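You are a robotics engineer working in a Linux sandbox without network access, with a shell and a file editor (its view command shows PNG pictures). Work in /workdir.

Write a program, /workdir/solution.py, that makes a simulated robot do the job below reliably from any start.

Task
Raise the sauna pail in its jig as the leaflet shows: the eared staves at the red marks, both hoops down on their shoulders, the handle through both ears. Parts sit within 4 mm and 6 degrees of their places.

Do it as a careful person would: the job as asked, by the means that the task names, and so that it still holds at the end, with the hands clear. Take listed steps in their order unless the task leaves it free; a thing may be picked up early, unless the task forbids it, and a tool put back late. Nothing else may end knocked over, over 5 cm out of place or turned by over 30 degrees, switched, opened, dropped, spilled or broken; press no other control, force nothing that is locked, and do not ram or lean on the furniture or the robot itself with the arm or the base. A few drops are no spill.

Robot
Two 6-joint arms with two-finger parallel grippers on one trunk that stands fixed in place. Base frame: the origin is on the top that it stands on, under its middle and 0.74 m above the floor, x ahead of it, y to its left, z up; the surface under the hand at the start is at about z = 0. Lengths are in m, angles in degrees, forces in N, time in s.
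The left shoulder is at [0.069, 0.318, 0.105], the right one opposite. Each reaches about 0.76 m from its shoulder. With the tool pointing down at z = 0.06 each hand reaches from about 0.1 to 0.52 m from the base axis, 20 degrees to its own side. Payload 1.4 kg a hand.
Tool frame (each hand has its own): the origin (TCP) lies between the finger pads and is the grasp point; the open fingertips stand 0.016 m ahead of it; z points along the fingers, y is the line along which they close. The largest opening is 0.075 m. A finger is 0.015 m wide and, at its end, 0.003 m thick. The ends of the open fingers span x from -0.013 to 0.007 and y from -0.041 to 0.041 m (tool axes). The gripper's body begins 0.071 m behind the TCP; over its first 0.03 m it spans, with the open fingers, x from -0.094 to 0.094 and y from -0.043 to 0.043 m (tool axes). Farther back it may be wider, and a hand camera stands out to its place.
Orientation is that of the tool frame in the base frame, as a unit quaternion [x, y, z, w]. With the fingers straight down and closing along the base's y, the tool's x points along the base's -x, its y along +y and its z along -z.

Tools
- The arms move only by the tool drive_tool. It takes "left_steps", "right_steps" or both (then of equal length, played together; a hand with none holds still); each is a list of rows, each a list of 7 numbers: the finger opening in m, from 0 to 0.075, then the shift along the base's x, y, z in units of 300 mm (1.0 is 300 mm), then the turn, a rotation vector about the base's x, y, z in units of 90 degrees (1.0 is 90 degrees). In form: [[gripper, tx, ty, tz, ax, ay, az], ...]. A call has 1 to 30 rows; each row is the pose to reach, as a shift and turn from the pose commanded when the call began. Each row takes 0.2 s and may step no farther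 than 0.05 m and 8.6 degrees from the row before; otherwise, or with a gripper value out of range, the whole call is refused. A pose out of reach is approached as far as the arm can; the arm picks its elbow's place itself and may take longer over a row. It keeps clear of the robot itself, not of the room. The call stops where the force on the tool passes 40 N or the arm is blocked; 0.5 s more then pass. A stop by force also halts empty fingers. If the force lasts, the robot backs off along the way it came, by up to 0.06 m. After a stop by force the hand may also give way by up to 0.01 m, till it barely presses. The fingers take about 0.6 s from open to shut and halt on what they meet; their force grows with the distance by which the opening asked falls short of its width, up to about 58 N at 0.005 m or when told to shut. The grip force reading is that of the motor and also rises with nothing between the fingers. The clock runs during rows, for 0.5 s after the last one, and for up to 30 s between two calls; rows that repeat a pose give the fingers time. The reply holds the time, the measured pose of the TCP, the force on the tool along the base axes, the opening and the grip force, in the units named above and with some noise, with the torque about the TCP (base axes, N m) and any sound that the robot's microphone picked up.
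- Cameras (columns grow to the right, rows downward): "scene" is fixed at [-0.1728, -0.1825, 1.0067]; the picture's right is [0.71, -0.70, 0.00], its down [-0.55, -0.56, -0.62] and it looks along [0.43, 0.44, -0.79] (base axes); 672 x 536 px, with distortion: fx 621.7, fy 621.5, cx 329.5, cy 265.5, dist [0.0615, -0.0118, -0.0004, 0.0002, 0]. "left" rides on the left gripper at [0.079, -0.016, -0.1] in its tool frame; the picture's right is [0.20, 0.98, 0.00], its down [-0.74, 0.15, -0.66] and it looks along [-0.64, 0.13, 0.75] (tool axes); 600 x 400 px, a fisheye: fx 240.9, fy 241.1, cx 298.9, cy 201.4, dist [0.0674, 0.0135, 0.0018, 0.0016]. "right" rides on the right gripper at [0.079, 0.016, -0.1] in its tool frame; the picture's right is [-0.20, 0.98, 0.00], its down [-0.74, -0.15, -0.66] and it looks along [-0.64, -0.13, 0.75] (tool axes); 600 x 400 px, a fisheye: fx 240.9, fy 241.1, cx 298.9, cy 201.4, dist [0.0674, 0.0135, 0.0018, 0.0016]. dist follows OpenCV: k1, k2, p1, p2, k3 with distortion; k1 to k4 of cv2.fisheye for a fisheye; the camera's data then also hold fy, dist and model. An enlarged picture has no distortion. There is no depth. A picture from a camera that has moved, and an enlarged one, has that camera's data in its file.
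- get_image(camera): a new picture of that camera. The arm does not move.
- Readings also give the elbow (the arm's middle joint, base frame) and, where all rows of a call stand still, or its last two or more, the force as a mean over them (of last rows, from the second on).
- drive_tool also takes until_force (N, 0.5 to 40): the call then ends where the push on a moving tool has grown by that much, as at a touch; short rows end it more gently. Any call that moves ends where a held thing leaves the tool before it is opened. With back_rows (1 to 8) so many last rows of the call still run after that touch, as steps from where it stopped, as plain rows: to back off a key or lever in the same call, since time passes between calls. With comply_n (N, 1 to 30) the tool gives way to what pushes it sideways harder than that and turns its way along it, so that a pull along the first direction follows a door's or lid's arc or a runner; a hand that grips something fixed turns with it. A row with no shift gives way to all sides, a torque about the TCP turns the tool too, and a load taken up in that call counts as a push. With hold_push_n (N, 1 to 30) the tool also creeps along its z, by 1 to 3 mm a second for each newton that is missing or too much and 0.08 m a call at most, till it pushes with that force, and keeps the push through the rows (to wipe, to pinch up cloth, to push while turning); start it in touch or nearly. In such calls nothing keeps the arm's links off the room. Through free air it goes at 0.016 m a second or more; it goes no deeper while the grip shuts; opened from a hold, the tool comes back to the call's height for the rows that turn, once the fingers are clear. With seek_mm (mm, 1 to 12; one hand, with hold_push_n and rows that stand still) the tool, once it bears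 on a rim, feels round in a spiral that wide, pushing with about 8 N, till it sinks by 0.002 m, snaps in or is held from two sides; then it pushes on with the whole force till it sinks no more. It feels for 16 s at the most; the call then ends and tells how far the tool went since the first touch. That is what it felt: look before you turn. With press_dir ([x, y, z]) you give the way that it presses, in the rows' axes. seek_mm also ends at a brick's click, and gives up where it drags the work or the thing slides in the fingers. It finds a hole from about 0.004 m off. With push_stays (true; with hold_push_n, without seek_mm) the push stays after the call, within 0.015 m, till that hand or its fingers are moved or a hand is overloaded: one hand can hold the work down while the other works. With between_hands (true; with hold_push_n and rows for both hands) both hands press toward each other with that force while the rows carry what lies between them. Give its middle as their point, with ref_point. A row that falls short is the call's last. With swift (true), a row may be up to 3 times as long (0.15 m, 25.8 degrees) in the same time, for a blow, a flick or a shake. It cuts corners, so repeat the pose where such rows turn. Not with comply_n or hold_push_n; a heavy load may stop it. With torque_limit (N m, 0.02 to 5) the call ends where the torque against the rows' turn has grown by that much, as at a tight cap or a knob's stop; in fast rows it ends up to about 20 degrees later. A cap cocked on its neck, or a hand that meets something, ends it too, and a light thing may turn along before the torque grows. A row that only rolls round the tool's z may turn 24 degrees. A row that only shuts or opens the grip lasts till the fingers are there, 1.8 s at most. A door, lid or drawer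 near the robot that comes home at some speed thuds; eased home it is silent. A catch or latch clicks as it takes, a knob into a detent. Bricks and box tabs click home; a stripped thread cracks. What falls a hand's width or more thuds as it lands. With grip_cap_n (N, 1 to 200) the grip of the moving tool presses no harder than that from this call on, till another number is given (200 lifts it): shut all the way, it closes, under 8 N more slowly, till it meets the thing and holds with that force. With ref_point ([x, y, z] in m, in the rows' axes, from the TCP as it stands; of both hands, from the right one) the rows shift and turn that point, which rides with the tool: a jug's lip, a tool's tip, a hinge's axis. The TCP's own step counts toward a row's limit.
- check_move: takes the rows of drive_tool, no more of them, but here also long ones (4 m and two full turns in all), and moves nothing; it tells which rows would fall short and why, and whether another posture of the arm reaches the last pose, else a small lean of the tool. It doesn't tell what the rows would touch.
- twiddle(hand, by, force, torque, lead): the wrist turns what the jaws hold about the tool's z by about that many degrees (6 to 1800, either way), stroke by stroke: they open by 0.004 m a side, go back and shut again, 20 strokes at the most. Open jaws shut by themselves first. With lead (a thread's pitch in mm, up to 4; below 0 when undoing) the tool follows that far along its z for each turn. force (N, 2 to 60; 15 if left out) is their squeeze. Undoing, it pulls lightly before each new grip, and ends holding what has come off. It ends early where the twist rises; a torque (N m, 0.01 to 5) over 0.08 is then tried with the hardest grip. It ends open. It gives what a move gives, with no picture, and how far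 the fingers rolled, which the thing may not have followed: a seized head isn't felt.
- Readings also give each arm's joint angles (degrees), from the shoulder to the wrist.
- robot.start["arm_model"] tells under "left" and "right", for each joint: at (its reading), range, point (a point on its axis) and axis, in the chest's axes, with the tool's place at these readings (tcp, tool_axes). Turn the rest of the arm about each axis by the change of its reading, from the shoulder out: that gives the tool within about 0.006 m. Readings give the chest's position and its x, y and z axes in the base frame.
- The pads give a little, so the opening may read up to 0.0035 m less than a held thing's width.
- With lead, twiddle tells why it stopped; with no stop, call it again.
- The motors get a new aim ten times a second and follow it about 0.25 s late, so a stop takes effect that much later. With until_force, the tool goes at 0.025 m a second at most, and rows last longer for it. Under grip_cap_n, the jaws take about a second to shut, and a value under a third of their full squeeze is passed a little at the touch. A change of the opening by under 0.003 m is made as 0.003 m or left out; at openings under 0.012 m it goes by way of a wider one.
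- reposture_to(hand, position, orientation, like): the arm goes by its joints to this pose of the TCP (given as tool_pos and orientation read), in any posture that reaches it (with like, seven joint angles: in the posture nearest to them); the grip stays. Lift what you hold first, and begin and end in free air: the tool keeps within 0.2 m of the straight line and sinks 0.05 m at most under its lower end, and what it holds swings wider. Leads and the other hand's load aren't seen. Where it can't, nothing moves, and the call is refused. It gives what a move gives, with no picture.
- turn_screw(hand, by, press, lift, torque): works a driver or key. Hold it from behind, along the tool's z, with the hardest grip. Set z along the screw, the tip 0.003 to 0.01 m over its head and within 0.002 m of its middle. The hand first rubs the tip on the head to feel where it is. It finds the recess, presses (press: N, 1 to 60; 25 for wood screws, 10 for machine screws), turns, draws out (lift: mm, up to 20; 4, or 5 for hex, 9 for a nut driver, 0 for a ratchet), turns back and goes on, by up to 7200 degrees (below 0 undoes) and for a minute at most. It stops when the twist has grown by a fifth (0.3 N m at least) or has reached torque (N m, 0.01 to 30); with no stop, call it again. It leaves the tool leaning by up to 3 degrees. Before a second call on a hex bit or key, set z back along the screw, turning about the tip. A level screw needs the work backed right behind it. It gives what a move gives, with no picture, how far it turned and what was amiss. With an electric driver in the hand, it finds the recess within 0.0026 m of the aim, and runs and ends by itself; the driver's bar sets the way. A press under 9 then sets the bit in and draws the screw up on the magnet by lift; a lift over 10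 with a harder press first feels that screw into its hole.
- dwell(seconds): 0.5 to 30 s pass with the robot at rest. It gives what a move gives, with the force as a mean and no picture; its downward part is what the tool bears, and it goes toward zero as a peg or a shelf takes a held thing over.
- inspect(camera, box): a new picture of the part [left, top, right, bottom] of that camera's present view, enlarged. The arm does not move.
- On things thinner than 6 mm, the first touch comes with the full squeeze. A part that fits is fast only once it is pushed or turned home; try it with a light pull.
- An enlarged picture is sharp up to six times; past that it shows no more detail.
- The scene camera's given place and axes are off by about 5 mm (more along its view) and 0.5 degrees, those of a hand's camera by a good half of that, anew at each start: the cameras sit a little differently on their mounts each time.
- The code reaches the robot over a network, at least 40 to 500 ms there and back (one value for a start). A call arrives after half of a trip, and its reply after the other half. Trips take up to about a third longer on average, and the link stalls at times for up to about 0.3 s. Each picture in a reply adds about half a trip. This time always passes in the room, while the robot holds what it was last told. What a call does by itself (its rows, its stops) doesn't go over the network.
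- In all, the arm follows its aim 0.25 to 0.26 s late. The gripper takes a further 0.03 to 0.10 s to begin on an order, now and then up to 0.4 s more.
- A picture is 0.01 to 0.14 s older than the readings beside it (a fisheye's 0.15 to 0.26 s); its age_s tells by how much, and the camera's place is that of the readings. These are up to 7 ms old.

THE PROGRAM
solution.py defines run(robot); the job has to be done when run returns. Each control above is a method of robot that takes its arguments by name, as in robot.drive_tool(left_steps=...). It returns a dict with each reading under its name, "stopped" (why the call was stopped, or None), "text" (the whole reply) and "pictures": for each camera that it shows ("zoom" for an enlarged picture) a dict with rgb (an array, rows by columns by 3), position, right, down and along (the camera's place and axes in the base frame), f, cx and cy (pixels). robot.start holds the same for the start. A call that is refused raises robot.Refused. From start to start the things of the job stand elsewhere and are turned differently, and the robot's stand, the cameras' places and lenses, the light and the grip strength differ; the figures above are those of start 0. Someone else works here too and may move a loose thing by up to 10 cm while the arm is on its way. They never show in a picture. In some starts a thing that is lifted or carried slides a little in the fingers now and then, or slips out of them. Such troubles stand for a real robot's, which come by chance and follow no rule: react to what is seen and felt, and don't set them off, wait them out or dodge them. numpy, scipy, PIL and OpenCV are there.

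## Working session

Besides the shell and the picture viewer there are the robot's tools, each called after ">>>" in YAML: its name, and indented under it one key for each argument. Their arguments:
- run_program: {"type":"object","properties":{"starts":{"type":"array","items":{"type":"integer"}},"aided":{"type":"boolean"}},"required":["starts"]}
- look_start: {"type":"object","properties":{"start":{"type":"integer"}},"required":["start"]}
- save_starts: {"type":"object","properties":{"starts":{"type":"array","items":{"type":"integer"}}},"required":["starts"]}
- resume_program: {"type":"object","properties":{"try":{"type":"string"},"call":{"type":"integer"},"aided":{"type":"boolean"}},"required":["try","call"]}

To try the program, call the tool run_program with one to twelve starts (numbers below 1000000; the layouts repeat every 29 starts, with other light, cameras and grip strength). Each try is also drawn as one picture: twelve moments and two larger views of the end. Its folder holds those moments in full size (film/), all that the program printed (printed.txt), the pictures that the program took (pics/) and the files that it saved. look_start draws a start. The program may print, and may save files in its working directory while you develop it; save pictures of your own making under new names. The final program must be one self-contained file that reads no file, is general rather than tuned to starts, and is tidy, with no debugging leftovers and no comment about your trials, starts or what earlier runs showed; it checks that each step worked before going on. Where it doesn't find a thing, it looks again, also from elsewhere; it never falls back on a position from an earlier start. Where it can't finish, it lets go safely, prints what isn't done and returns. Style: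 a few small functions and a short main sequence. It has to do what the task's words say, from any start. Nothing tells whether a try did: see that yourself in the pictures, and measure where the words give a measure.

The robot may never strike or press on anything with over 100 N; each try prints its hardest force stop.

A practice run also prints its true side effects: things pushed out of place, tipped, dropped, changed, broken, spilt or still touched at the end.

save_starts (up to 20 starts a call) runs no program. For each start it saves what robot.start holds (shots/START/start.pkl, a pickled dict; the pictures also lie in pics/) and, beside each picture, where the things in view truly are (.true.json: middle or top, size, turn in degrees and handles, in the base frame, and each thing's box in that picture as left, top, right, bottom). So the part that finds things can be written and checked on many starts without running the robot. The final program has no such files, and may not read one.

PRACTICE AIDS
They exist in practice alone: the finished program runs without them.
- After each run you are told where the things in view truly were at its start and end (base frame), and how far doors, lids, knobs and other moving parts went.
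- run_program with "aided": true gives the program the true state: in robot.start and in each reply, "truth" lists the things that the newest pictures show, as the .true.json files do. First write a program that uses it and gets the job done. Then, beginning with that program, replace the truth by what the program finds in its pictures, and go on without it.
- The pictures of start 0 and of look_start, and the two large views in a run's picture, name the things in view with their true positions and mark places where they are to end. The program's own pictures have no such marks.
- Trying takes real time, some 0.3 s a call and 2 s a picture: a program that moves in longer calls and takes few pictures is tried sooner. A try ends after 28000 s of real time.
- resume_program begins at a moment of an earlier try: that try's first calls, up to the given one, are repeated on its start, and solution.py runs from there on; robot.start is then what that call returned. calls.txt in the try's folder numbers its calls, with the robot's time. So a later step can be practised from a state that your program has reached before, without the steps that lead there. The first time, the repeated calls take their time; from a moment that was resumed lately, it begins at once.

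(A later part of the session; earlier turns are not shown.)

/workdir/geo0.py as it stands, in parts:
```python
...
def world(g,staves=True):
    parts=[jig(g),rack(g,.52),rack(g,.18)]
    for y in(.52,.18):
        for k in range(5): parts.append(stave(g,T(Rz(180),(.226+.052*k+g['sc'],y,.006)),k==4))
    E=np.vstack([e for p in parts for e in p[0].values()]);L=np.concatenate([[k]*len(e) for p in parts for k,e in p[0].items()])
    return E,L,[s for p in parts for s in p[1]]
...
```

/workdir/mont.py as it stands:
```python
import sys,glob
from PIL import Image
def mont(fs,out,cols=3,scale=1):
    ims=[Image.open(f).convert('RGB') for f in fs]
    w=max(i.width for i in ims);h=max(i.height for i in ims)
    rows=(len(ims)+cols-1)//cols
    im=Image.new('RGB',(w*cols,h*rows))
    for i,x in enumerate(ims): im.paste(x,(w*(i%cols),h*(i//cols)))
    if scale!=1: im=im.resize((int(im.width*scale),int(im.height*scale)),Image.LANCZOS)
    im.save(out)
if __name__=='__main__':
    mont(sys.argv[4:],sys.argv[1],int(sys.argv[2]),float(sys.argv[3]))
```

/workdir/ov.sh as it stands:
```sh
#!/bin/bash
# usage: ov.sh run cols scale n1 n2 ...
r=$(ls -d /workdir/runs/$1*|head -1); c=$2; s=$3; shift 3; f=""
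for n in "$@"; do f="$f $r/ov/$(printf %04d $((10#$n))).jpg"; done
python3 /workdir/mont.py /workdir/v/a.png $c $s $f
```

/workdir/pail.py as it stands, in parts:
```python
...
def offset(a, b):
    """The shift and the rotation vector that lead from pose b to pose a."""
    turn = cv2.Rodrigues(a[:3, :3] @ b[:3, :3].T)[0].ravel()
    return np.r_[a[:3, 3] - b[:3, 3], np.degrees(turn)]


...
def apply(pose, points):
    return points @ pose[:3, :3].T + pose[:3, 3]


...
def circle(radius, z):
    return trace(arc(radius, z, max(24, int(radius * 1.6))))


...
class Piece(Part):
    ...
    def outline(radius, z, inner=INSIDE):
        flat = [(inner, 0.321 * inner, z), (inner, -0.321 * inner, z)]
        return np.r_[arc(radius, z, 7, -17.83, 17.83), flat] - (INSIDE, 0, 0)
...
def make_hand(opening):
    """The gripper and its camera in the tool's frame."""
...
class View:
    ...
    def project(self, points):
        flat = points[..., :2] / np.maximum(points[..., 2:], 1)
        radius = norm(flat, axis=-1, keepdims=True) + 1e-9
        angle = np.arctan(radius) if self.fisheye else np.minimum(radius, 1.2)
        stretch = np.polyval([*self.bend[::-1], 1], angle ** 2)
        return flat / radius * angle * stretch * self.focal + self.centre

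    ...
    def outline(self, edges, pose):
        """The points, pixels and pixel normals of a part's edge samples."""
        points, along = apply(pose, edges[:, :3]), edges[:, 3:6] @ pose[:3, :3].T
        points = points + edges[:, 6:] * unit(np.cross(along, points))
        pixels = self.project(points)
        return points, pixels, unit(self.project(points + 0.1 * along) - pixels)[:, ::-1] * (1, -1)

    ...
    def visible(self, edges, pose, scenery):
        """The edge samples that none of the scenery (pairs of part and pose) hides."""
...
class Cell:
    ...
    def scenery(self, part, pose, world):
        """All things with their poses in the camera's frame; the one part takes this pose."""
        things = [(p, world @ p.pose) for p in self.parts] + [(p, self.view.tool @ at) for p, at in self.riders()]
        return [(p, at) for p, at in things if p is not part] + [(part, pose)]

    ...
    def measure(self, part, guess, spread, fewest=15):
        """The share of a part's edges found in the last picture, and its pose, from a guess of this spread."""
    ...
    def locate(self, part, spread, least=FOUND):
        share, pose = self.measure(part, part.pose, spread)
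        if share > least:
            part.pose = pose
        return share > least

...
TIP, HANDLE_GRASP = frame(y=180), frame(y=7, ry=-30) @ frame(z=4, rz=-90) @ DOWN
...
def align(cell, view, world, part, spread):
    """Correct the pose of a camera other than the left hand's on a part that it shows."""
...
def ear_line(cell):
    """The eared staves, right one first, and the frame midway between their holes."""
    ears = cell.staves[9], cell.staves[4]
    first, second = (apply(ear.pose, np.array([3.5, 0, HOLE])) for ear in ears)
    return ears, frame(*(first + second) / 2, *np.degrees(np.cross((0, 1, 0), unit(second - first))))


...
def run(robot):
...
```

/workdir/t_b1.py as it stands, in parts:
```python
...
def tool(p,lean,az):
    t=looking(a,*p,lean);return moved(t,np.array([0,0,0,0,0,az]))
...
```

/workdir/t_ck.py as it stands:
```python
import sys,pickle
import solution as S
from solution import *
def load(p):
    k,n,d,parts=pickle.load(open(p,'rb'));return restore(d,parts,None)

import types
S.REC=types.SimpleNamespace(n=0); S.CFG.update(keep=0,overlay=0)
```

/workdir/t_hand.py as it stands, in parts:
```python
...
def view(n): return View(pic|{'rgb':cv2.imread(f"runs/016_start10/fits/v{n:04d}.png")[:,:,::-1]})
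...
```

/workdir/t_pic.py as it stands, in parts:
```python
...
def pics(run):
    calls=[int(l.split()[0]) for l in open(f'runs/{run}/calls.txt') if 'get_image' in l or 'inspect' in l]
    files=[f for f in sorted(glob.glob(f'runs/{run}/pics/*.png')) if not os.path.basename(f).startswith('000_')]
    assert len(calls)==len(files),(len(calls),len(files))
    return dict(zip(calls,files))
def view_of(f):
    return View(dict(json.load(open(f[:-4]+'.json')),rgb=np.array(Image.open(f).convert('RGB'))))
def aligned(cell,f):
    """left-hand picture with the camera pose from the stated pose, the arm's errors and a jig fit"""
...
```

View /workdir/v/a.png

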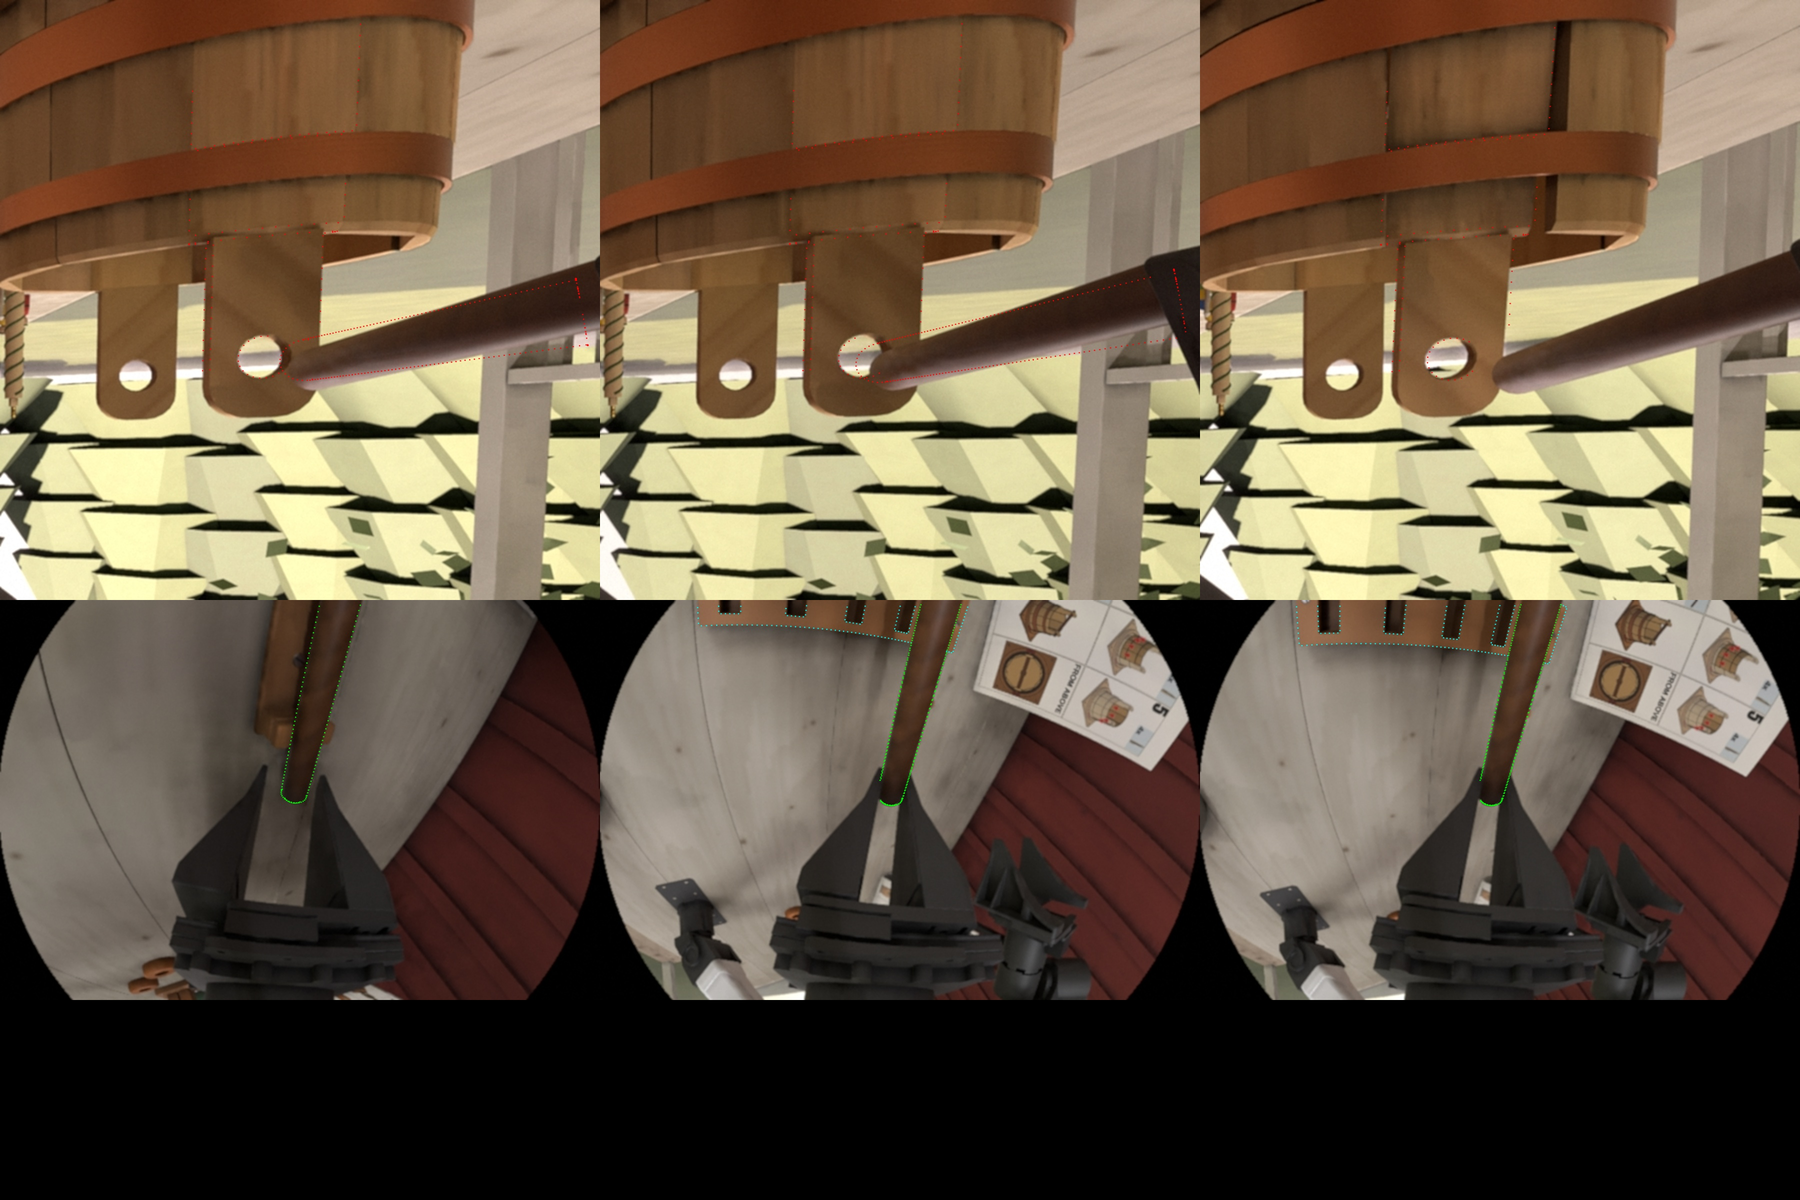

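```bash
cd /workdir; cat > t_rod.py <<'E'
from t_pic import *
def draw(view,cell,name,parts):
    im=cv2.resize(view.rgb[:,:,::-1],None,fx=2,fy=2,interpolation=cv2.INTER_CUBIC)
    for part,pose,col in parts:
        e=view.visible(part.edges,pose,cell.scenery(part,pose,view.world))
        for p in view.outline(e,pose)[1]: cv2.circle(im,tuple(np.round((p*2+.5)*16).astype(int)),20,col,-1,cv2.LINE_AA,4)
    c=view.project(apply(parts[0][1],np.array([0,180,0.])))*2; x,y=c.astype(int); cv2.imwrite(name,im[max(0,y-200):y+200,max(0,x-200):x+400])
def test(run,wide_n,pairs):
    P=pics(run); cell=load(f'runs/{run}/ck17.pkl'); h=cell.handle; arm=cell.arm
    aligned(cell,P[pairs[0][0]-18 if run.endswith('7') else 544])
    for ear in ear_line(cell)[0]: cell.locate(ear,(0.5,1,0.3,0.5,0.2,1))
    cell.parts=[p for p in cell.parts if p is not h]; cell.held=h; h.pose=inv(HANDLE_GRASP); cell.hand=make_hand(12.5)
    ears,axis=ear_line(cell)
    for i,(l,z,e) in enumerate(pairs):
        for rep in range(2):
            aligned(cell,P[l]); left=cell.view
            s,h.pose=cell.measure(h,h.pose,(3,1,.05,.01,.02,1.5)); print(l,'left',round(s,2),offset(h.pose@HANDLE_GRASP,np.eye(4)))
            if i==0 and rep==0:
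                wide=view_of(P[wide_n]); print('wide',align(cell,wide,wide.world@inv(arm.base),cell.jig,(10,10,10,3,3,3)))
            close=view_of(P[z]); ok=align(cell,close,close.world@wide.stated@wide.world,ears[e],(0.1,0.1,0.1,0.5,0.5,0.3))
            s,h.pose=cell.measure(h,h.pose,(.05,.05,4,.01,2.5,.02)); print(z,'zoom',ok,round(s,2),offset(h.pose@HANDLE_GRASP,np.eye(4)),'tip',offset(inv(axis)@arm.pose()@h.pose@TIP,np.eye(4)))
        s,p=cell.measure(h,h.pose,(.5,.3,.5,.01,.5,.5)); print('   free',round(s,2),offset(inv(axis)@arm.pose()@p@TIP,np.eye(4)))
        draw(close,cell,f'v/r{z}.png',[(h,close.tool@h.pose,(0,255,0)),(ears[e],close.world@ears[e].pose,(255,255,0))])
test('025_start7',538,[(539,540,0),(552,553,0),(598,599,1),(607,608,1)])
test('025_start11',563,[(564,565,0),(570,571,0)])
E
python3 t_rod.py; python3 mont.py v/a.png 3 1 v/r540.png v/r553.png v/r599.png v/r608.png v/r565.png v/r571.png
```

```text
539 left 0.72 [ 0.37 -0.79  0.01  0.   -0.   -0.37]
wide True
540 zoom True 0.81 [ 0.37 -0.8   2.14 -0.    0.53 -0.37] tip [  1.56 -88.34  -1.07   1.23   0.18  -0.31]
539 left 0.88 [-1.48 -0.39  2.15 -0.    0.53 -0.45]
540 zoom True 0.78 [-1.49 -0.4   2.41 -0.    0.55 -0.46] tip [  1.68 -90.22  -1.13   1.21   0.17  -0.23]
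   free 0.86 [  1.19 -90.19  -1.26   1.17   0.17  -0.12]
552 left 0.91 [-1.76 -0.25  2.42 -0.    0.55 -0.55]
553 zoom True 0.6 [-1.76 -0.28  2.69 -0.    0.55 -0.56] tip [  0.85 -79.4    0.07   0.02   0.42   0.  ]
552 left 0.91 [-1.99 -0.2   2.69 -0.    0.55 -0.55]
553 zoom True 0.58 [-1.99 -0.23  2.78 -0.    0.54 -0.56] tip [  0.89 -79.62   0.07   0.01   0.41   0.01]
   free 0.72 [  0.37 -79.42  -0.     0.     0.42   0.14]
598 left 0.83 [-2.13 -0.26  2.78 -0.    0.54 -0.6 ]
599 zoom True 0.5 [-2.14 -0.25  1.57  0.    0.16 -0.6 ] tip [ 1.18 49.29 -0.74 -0.5   0.22 -0.27]
598 left 0.65 [-1.06 -0.53  1.58  0.    0.16 -0.52]
599 zoom True 0.51 [-1.05 -0.53  1.45  0.    0.13 -0.53] tip [ 1.15 50.29 -0.7  -0.46  0.22 -0.36]
   free 0.45 [ 4.64 50.37  0.06 -0.21  0.21 -1.45]
607 left 0.71 [-0.99 -0.56  1.46  0.    0.13 -0.59]
608 zoom True 0.48 [-0.99 -0.57  1.26  0.    0.04 -0.59] tip [ 3.9  61.13  0.57 -0.07  0.54 -0.28]
607 left 0.72 [-0.81 -0.6   1.26  0.    0.04 -0.56]
608 zoom True 0.51 [-0.82 -0.61  1.22  0.    0.04 -0.56] tip [ 3.86 61.29  0.6  -0.06  0.53 -0.3 ]
   free 0.56 [ 2.27 61.27  0.47 -0.1   0.52  0.19]
564 left 0.89 [ 0.21 -0.78 -0.    0.    0.    0.32]
wide True
565 zoom True 0.65 [ 0.21 -0.79  3.52  0.01  4.66  0.32] tip [ -4.72 -94.09   6.84   3.01  -0.36   2.27]
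564 left 0.92 [-3.33 -0.3   3.52  0.04  4.66 -0.33]
565 zoom False 0.64 [-3.32 -0.31  3.97  0.04  4.82 -0.33] tip [ -6.09 -97.65   6.16   2.81  -0.33   2.95]
   free 0.66 [ -4.96 -97.49   6.47   2.91  -0.35   2.55]
570 left 0.92 [-3.76 -0.23  3.97  0.04  4.82 -0.37]
571 zoom True 0.64 [-3.76 -0.23  4.3   0.04  4.76 -0.37] tip [ -4.78 -84.7    5.66   3.2   -0.46   2.76]
570 left 0.92 [-4.05 -0.18  4.3   0.04  4.76 -0.37]
571 zoom True 0.64 [-4.05 -0.19  4.33  0.04  4.75 -0.38] tip [ -4.77 -85.03   5.67   3.2   -0.48   2.75]
   free 0.71 [ -3.76 -84.92   6.     3.31  -0.49   2.39]
```

View /workdir/v/a.png

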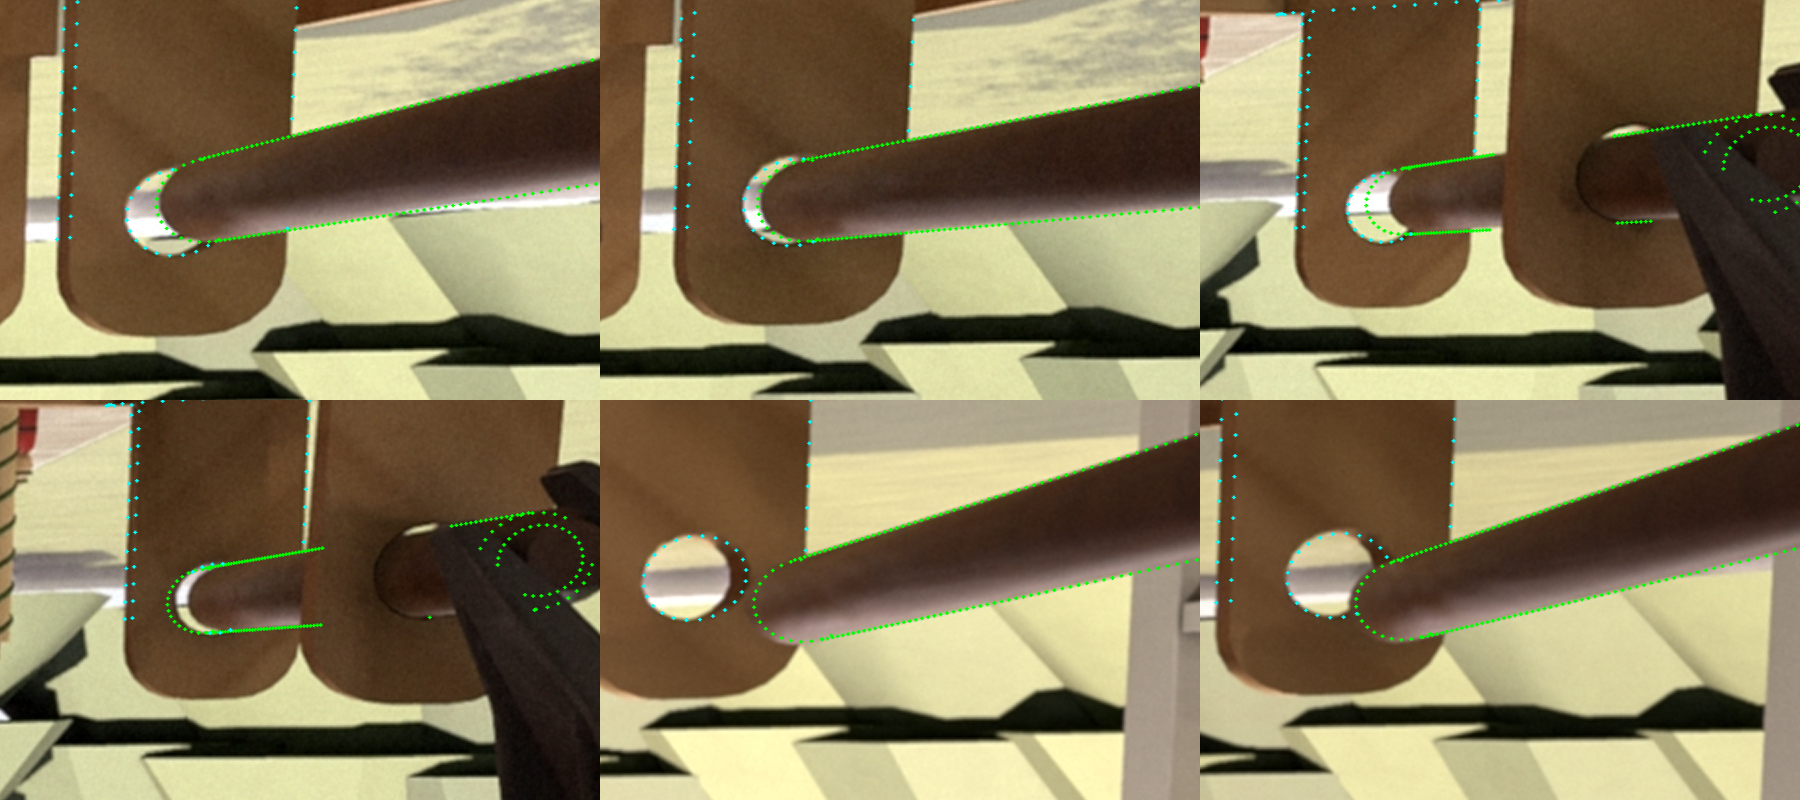

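```bash
cd /workdir; ./ov.sh 025_start7 3 0.5 355 359 367 379 382 13; for s in 3 6 7 8 9 11 14; do echo "start $s"; grep -E "^   \[(13|16)\]" runs/025_start$s/log.txt | awk '{k=$1" "$2" "($3 ~ /hoop/ ? "" : ""); v=($3 ~ /hoop/)?$4:$3; if (v>m[k]) m[k]=v} END{for(k in m) printf "%s %s; ", k, m[k]; print ""}'; done; python3 - <<'E'
from t_ck import *
for k in (13,14):
    c=load(f'runs/025_start7/ck{k}.pkl'); print(c.hoops[0].pose[:3,3],c.source[:3,3])
E
```

```text
start 3
[13] broad  0.35; [13] jig  1.00; [13] handle  0.71; [13] bottom  ; [13] narrow  0.70; 
start 6
[13] broad  ; [13] jig  0.97; [13] handle  0.73; [13] bottom  ; [13] narrow  ; 
start 7
[16] bottom  0.87; [13] broad  ; [13] jig  0.89; [16] narrow  0.49; [13] handle  0.73; [13] bottom  ; [16] jig  0.72; [13] narrow  ; [16] broad  0.72; 
start 8
[13] broad  0.35; [13] jig  0.93; [13] handle  0.71; [13] bottom  0.36; [13] narrow  0.73; 
start 9
[13] broad  0.31; [13] jig  0.79; [13] handle  0.69; [13] bottom  0.40; [13] narrow  0.74; 
start 11
[16] bottom  0.88; [13] broad  0.37; [13] jig  1.00; [13] handle  0.63; [13] bottom  0.32; [16] jig  0.78; [13] narrow  0.69; [16] broad  0.72; 
start 14
[13] broad  0.38; [13] jig  1.00; [13] handle  0.74; [13] bottom  0.36; [13] narrow  0.69; 
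[-20.9  318.15   0.43] [  89.29 -169.96    6.18]
[-0.21 -0.15 96.85] [ 63.18 365.     0.09]
```

View /workdir/v/a.png

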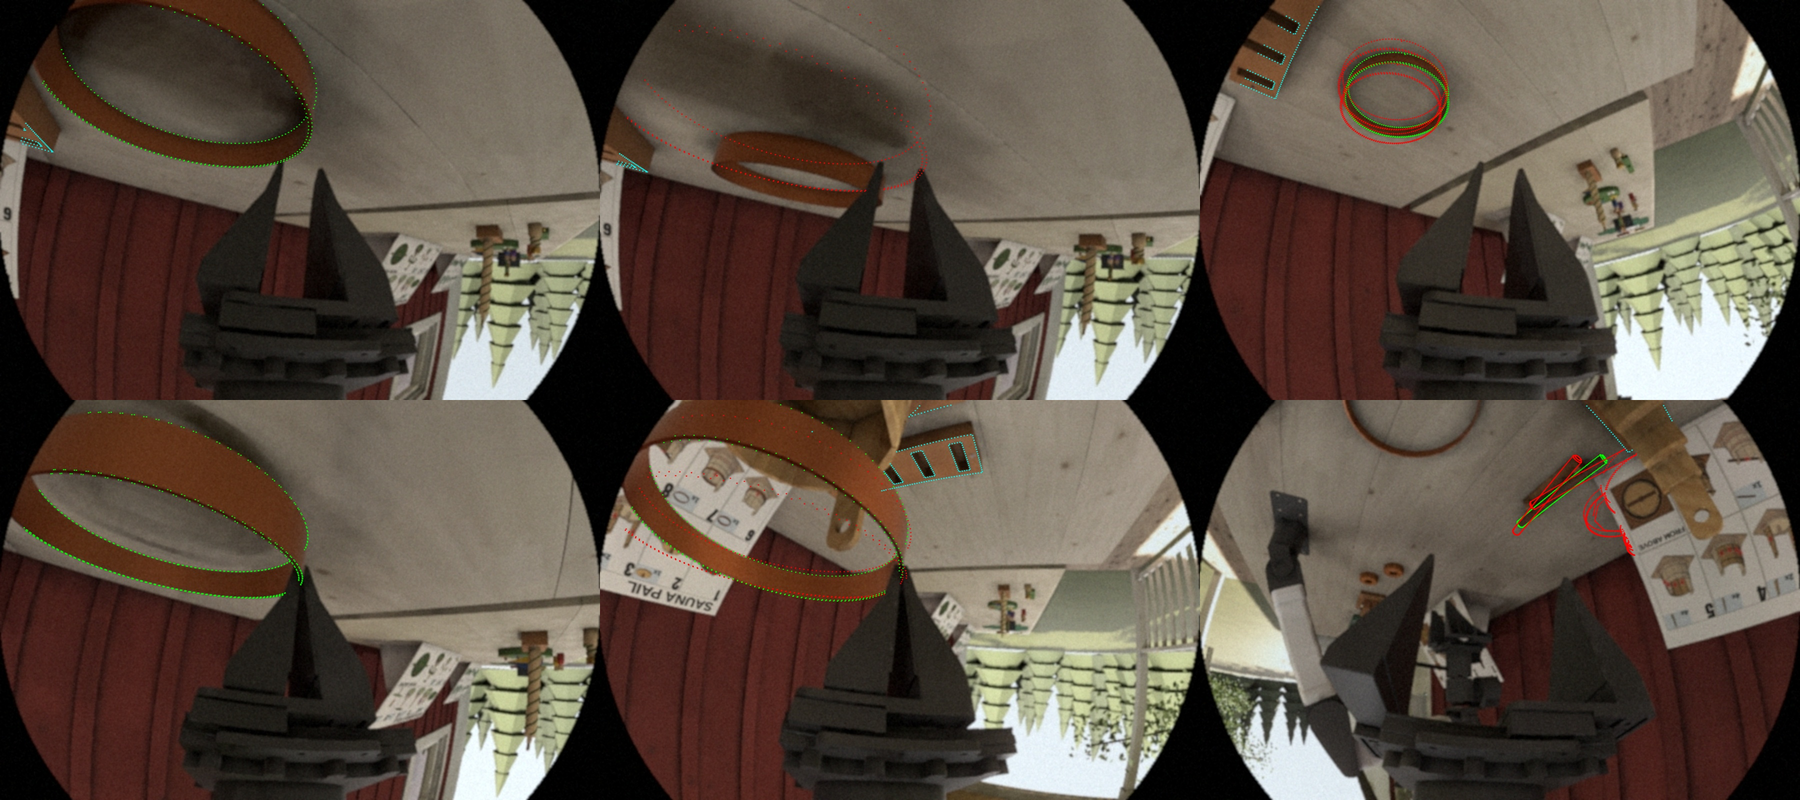

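```bash
cd /workdir; ls; wc -l src/*; cat build.sh; cat src/a_*.py src/b_*.py
```

```text
AB.pkl
__pycache__
ana1.py
ana2.py
ana3.py
b_all.py
b_jig.py
b_parts.py
b_stave.py
ba0.pkl
ba0.py
ba1.pkl
ba1.py
ba2.py
build.sh
bundle.py
cams.pkl
cfg.json
dev.py
fing.py
fing2.py
geo0.py
kin.py
mont.py
old
ov.sh
pail.py
pics
runs
scenecams.pkl
shots
solution.py
src
start0
t1.py
t2.py
t_b1.py
t_ck.py
t_cover.py
t_g4.py
t_gam.py
t_grasp.py
t_grasp2.py
t_grasp3.py
t_h1.py
t_h2.py
t_h3.py
t_h4.py
t_h5.py
t_hand.py
t_hoop.py
t_lead.py
t_lead2.py
t_leaf.py
t_leaf2.py
t_leaf3.py
t_m2.py
t_m3.py
t_mock.py
t_off.py
t_pic.py
t_rod.py
t_scene.py
t_scene2.py
t_servo.py
v
vis0.py
x_metro.py
  143 src/a_geo.py
   98 src/b_models.py
  145 src/c_vision.py
  213 src/d_arm.py
  114 src/e_cell.py
   77 src/f_find.py
  267 src/g_job.py
  116 src/z_dev.py
 1173 total
#!/bin/sh
cd /workdir; cat src/[a-y]_*.py > pail.py; cat pail.py src/z_dev.py > solution.py
[ -n "$1" ] && echo "$1" > cfg.json; python3 -m py_compile solution.py
"""Raise the sauna pail in its jig with the left arm.

Lengths are in mm and angles in degrees. Poses are 4x4 matrices in the jig's frame: the origin
lies under the jig's middle and the red marks lie on the y axis. Models of the parts are fitted
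to the edges in the hand camera's pictures; the same fits keep the arm's own errors calibrated.
"""
import contextlib
import functools
import itertools

import cv2
import numpy as np
from numpy.linalg import inv, norm
from scipy.ndimage import gaussian_filter1d
from scipy.spatial import ConvexHull
from scipy.spatial.transform import Rotation

RNG = np.random.default_rng(0)


class Trouble(Exception):
    """A step that could not be done."""


def require(condition, complaint):
    if not condition:
        raise Trouble(complaint)


# ---------------------------------------------------------------- poses

def frame(x=0, y=0, z=0, rx=0, ry=0, rz=0):
    """The pose with this position and rotation vector."""
    pose = np.eye(4)
    pose[:3, :3] = cv2.Rodrigues(np.radians([rx, ry, rz]))[0]
    pose[:3, 3] = x, y, z
    return pose


def offset(a, b):
    """The shift and the rotation vector that lead from pose b to pose a."""
    turn = cv2.Rodrigues(a[:3, :3] @ b[:3, :3].T)[0].ravel()
    return np.r_[a[:3, 3] - b[:3, 3], np.degrees(turn)]


def moved(pose, step):
    """The pose after a shift and a turn about its own origin, both in the outer axes."""
    result = frame(0, 0, 0, *step[3:]) @ pose
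    result[:3, 3] = pose[:3, 3] + step[:3]
    return result


def near(pose, goal, distance, angle):
    miss = offset(pose, goal)
    return norm(miss[:3]) < distance and norm(miss[3:]) < angle


def raised(pose, height):
    return frame(z=height) @ pose


def apply(pose, points):
    return points @ pose[:3, :3].T + pose[:3, 3]


def unit(vectors):
    return vectors / (norm(vectors, axis=-1, keepdims=True) + 1e-12)


# ---------------------------------------------------------------- shapes

def trace(points, closed=True, radius=0, spacing=4):
    """Samples along a polyline, as rows of position, direction and radius (for a rod's outline)."""
    points = np.array(points, float)
    ends = np.roll(points, -1, axis=0) if closed else points[1:]
    rows = []
    for a, b in zip(points, ends):
        count = int(norm(b - a) / spacing) + 1
        rows += [[*(a + (b - a) * (i + 0.5) / count), *unit(b - a), radius] for i in range(count)]
    return np.array(rows)


def arc(radius, z, count=120, start=0, end=360):
    angles = np.radians(np.linspace(start, end, count, endpoint=end - start < 360))
    return np.c_[radius * np.cos(angles), radius * np.sin(angles), np.full(count, z)]


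def circle(radius, z):
    return trace(arc(radius, z, max(24, int(radius * 1.6))))


def decagon(apothem, z):
    return arc(apothem / np.cos(np.radians(18)), z, 10)


def rectangle(x0, x1, y0, y1, z):
    return np.array([(x0, y0, z), (x1, y0, z), (x1, y1, z), (x0, y1, z)], float)


def box(x0, x1, y0, y1, z0, z1):
    return rectangle(x0, x1, y0, y1, z0), rectangle(x0, x1, y0, y1, z1)


def ring(inner, outer, z0, z1):
    """A ring as a list of convex blocks."""
    return [[np.r_[arc(inner + 0.4, z, 2, a, a + 15), arc(outer, z, 2, a + 15, a)] for z in (z0, z1)]
            for a in range(0, 360, 15)]


class Part:
    """A rigid thing: convex blocks (each a lower and an upper outline) and the edges that show."""

    def __init__(self, name, blocks, edges=(), pose=np.eye(4)):
        self.name, self.pose = name, pose
        self.edges = np.vstack([np.zeros((0, 7)), *edges])
        hulls = [np.unique(ConvexHull(np.vstack(b)).equations.round(4), axis=0) for b in blocks]
        self.planes = np.array([np.resize(h, (max(map(len, hulls)), 4)) for h in hulls])
        lines = [line for block in blocks for line in (*block, *zip(*block))]
        wire = np.vstack([np.r_[trace(line, len(line) > 2)[:, :3], line] for line in lines])
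        self.wire = wire[np.unique((wire / 2.5).round(), axis=0, return_index=True)[1]]
        self.middle, self.half = (wire.max(0) + wire.min(0)) / 2, np.ptp(wire, axis=0) / 2

    def distance(self, points, limit):
        """The least distance of these points (in the part's frame) from the part, up to a limit."""
        points = points[(abs(points - self.middle) < self.half + limit).all(1)]
        return (self.planes[..., :3] @ points.T + self.planes[..., 3:]).max(1).min(initial=limit)

    def hides(self, eye, points):
        """Which of the points (in the part's frame) the part hides from the eye."""
        height = self.planes[..., :3] @ eye[:, None] + self.planes[..., 3:] + 0.3
        slope = self.planes[..., :3] @ (points - eye).T + 1e-9
        entry = np.where(slope < 0, -height / slope, 0).max(1)
        leave = np.where(slope > 0, -height / slope, 1).min(1)
        return ((entry > 0) & (entry < np.minimum(leave, 1))).any(0)


def gap(a, pose_a, b, pose_b, limit):
    """The clearance between two parts, up to a limit."""
    a_in_b = inv(pose_b) @ pose_a
    if (abs(apply(a_in_b, a.middle) - b.middle) > b.half + abs(a_in_b[:3, :3]) @ a.half + limit).any():
        return limit
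    return min(b.distance(apply(a_in_b, a.wire), limit), a.distance(apply(inv(a_in_b), b.wire), limit))


# ---------------------------------------------------------------- the kit and the hand

FLOOR, PLATFORM, RIM = 12, 22, 28          # the jig's groove floor, middle and ring
INSIDE, STAVE_TOP, HOLE = 66, 125, 168.5   # a stave's inner face, top and ear hole
ON_TABLE = (5, 5, 1, 0.3, 0.3, 4)          # the spread of a first guess at a level thing's pose
CRADLE = (140, -415, 27)                   # where the cradle holds the handle's near end
SLOTS = [(x, y) for y in (170, -170) for x in (-74, -22, 30, 82, 134)]
MOUNT = frame(79, -16.4, -100.8)
MOUNT[:3, :3] = [[0.2037, -0.7380, -0.6433], [0.9790, 0.1535, 0.1339], [0, -0.6571, 0.7538]]


class Piece(Part):
    """A part of the pail, with its width in the fingers, how loosely it lies and how it may be turned."""

    def __init__(self, name, blocks, edges, width, spread, turns=(), pose=np.eye(4)):
        super().__init__(name, blocks, edges, pose)
        self.width, self.spread, self.turns = width, spread, turns


def make_jig():
    """The jig with its two racks and the handle's cradle."""
    blocks = [box(-99.9, 99.9, -99.9, 99.9, 0, FLOOR - 0.6), (decagon(65.6, 0), decagon(65.6, PLATFORM)),
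              *ring(82.5, 96, 0, RIM), box(125, 155, -384, -266, 0, 19)]
    edges = [trace(blocks[0][1]), trace(blocks[1][1]), circle(96, RIM), circle(83.55, RIM)]
    edges += [trace(rectangle(-16, 16, 84.5 * s, 94.65 * s, RIM)) for s in (1, -1)]
    for y in (170, -170):
        blocks.append(box(-98, 158, y - 35, y + 35, 0, RIM))
        edges.append(trace(blocks[-1][1]))
    edges += [trace(rectangle(x - 8.3, x + 8.3, y - 26.3, y + 26.3, RIM)) for x, y in SLOTS]
    return Part("jig", blocks, edges)


def make_leaflet():
    face = [(0, -210, 0), (0, 210, 0), (140, 210, 270), (140, -210, 270)]
    tent = rectangle(0, 200, -210, 210, 0), rectangle(140, 144, -210, 210, 270)
    return Part("leaflet", [tent], [trace(face)])


def make_stave(eared, pose):
    """The origin is the middle of the foot's inner edge; x points out of the pail."""
    def outline(radius, z, inner=INSIDE):
        flat = [(inner, 0.321 * inner, z), (inner, -0.321 * inner, z)]
        return np.r_[arc(radius, z, 7, -17.83, 17.83), flat] - (INSIDE, 0, 0)
    steps = [(80.8, 2, 32), (77.7, 32, 92), (74.2, 92, 122.5)]
    blocks = [(outline(r, z0), outline(r, z1)) for r, z0, z1 in steps]
    blocks += [(outline(78.8, 0, INSIDE + 2), blocks[0][0]), (blocks[2][1], outline(72, STAVE_TOP))]
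    edges = [trace(cut[:7], False) for block in blocks[:3] for cut in block]
    edges += [trace([low[i], high[i]], False) for low, high in blocks[:3] for i in (0, 6, 7, 8)]
    edges += [trace(blocks[0][0][7:], False), trace(blocks[4][1])]
    edges += [trace(cut[side], False, spacing=1) for cut in (blocks[3][0], blocks[4][1]) for side in ([6, 7], [8, 0])]
    if eared:
        head = [(0, -16, STAVE_TOP), *[(0, y, 174 + z) for z, y, _ in arc(16, 0, 11, -90, 90)], (0, 16, STAVE_TOP)]
        blocks.append((np.array(head), np.add(head, (7, 0, 0))))
        edges += [trace(face[side], False) for face in blocks[-1] for side in (slice(2), slice(-2, None))]
        edges += [trace([(x, y, HOLE + z) for y, z, _ in arc(7.65, 0, 24)]) for x in (0, 7)]
    return Piece("eared stave" if eared else "plain stave", blocks, edges, 8, (0.7, 0.2, 0.2, 0.05, 0.2, 1.5), pose=pose)


def make_bottom():
    blocks = [(decagon(65.6, 0), decagon(65.6, 11.5)), (arc(11.2, 11.5, 12), arc(11.2, 48.5, 12))]
    edges = [trace(blocks[0][0]), trace(blocks[0][1])]
    edges += [trace([(0, 0, 13), (0, 0, 46)], False, r, spacing=2) for r in (10.7, -10.7)]
    return Piece("bottom", blocks, edges, 22, ON_TABLE, range(0, 36, 6))


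def make_hoop(name, inner, height):
    edges = [circle(r, z) for r in (inner, inner + 1.8) for z in (0, height)]
    hoop = Piece(name, ring(inner, inner + 1.8, 0, height), edges, 2, (5, 5, 1, 0.3, 0.3, 0.01), [0])
    hoop.inner, hoop.height = inner, height
    return hoop


def make_handle():
    """The origin is the middle of the near end; the rod runs along y."""
    cuts = [arc(radius, y, 16)[:, [0, 2, 1]] for y, radius in ((0, 5.1), (2, 7), (178, 7), (180, 5.1))]
    edges = [trace([(0, 2, 0), (0, 178, 0)], False, r, spacing=2) for r in (7, -7)]
    edges += [trace(cut, spacing=1.5) for cut in cuts]
    return Piece("handle", list(zip(cuts, cuts[1:])), edges, 14, (3, 3, 1, 0.3, 0.01, 2), range(-15, 16, 3))


@functools.cache
def make_hand(opening):
    """The gripper and its camera in the tool's frame."""
    profile = [(16, -8, 5, 3), (1, -21, 5, 5.2), (-14, -33, 5, 8.6), (-26, -50, 5, 13.4),
               (-40, -94, 6, 19.5), (-65, -96, 8, 22)]
    blocks = [box(-96, 8, -43, 43, -101, -65), box(-80, -8, -36, 36, -200, -101),
              box(66, 106, -36, 4, -124, -81), box(-15, 70, -26, -6, -135, -108)]
    edges = []
    for side in (1, -1):
        y = opening / 2
        cuts = [rectangle(x0, x1, side * y, side * (y + thick), z) for z, x0, x1, thick in profile]
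        blocks += zip(cuts, cuts[1:])
        outer = [(4.45, 4.59, 13), (4.51, 6.56, 2), (4.46, 8.79, -10), (4.84, 14.63, -25), (4.94, 21.95, -43)]
        inner = [(-13.58, 1.62, 12), (-21.49, 1.62, 3), (-27.32, 1.62, -6), (-33.44, 1.62, -15)]
        edges += [trace(np.add(line, (0, y, 0)) * (1, side, 1), False) for line in (outer, inner)]
    return Part("hand", blocks, edges)
```

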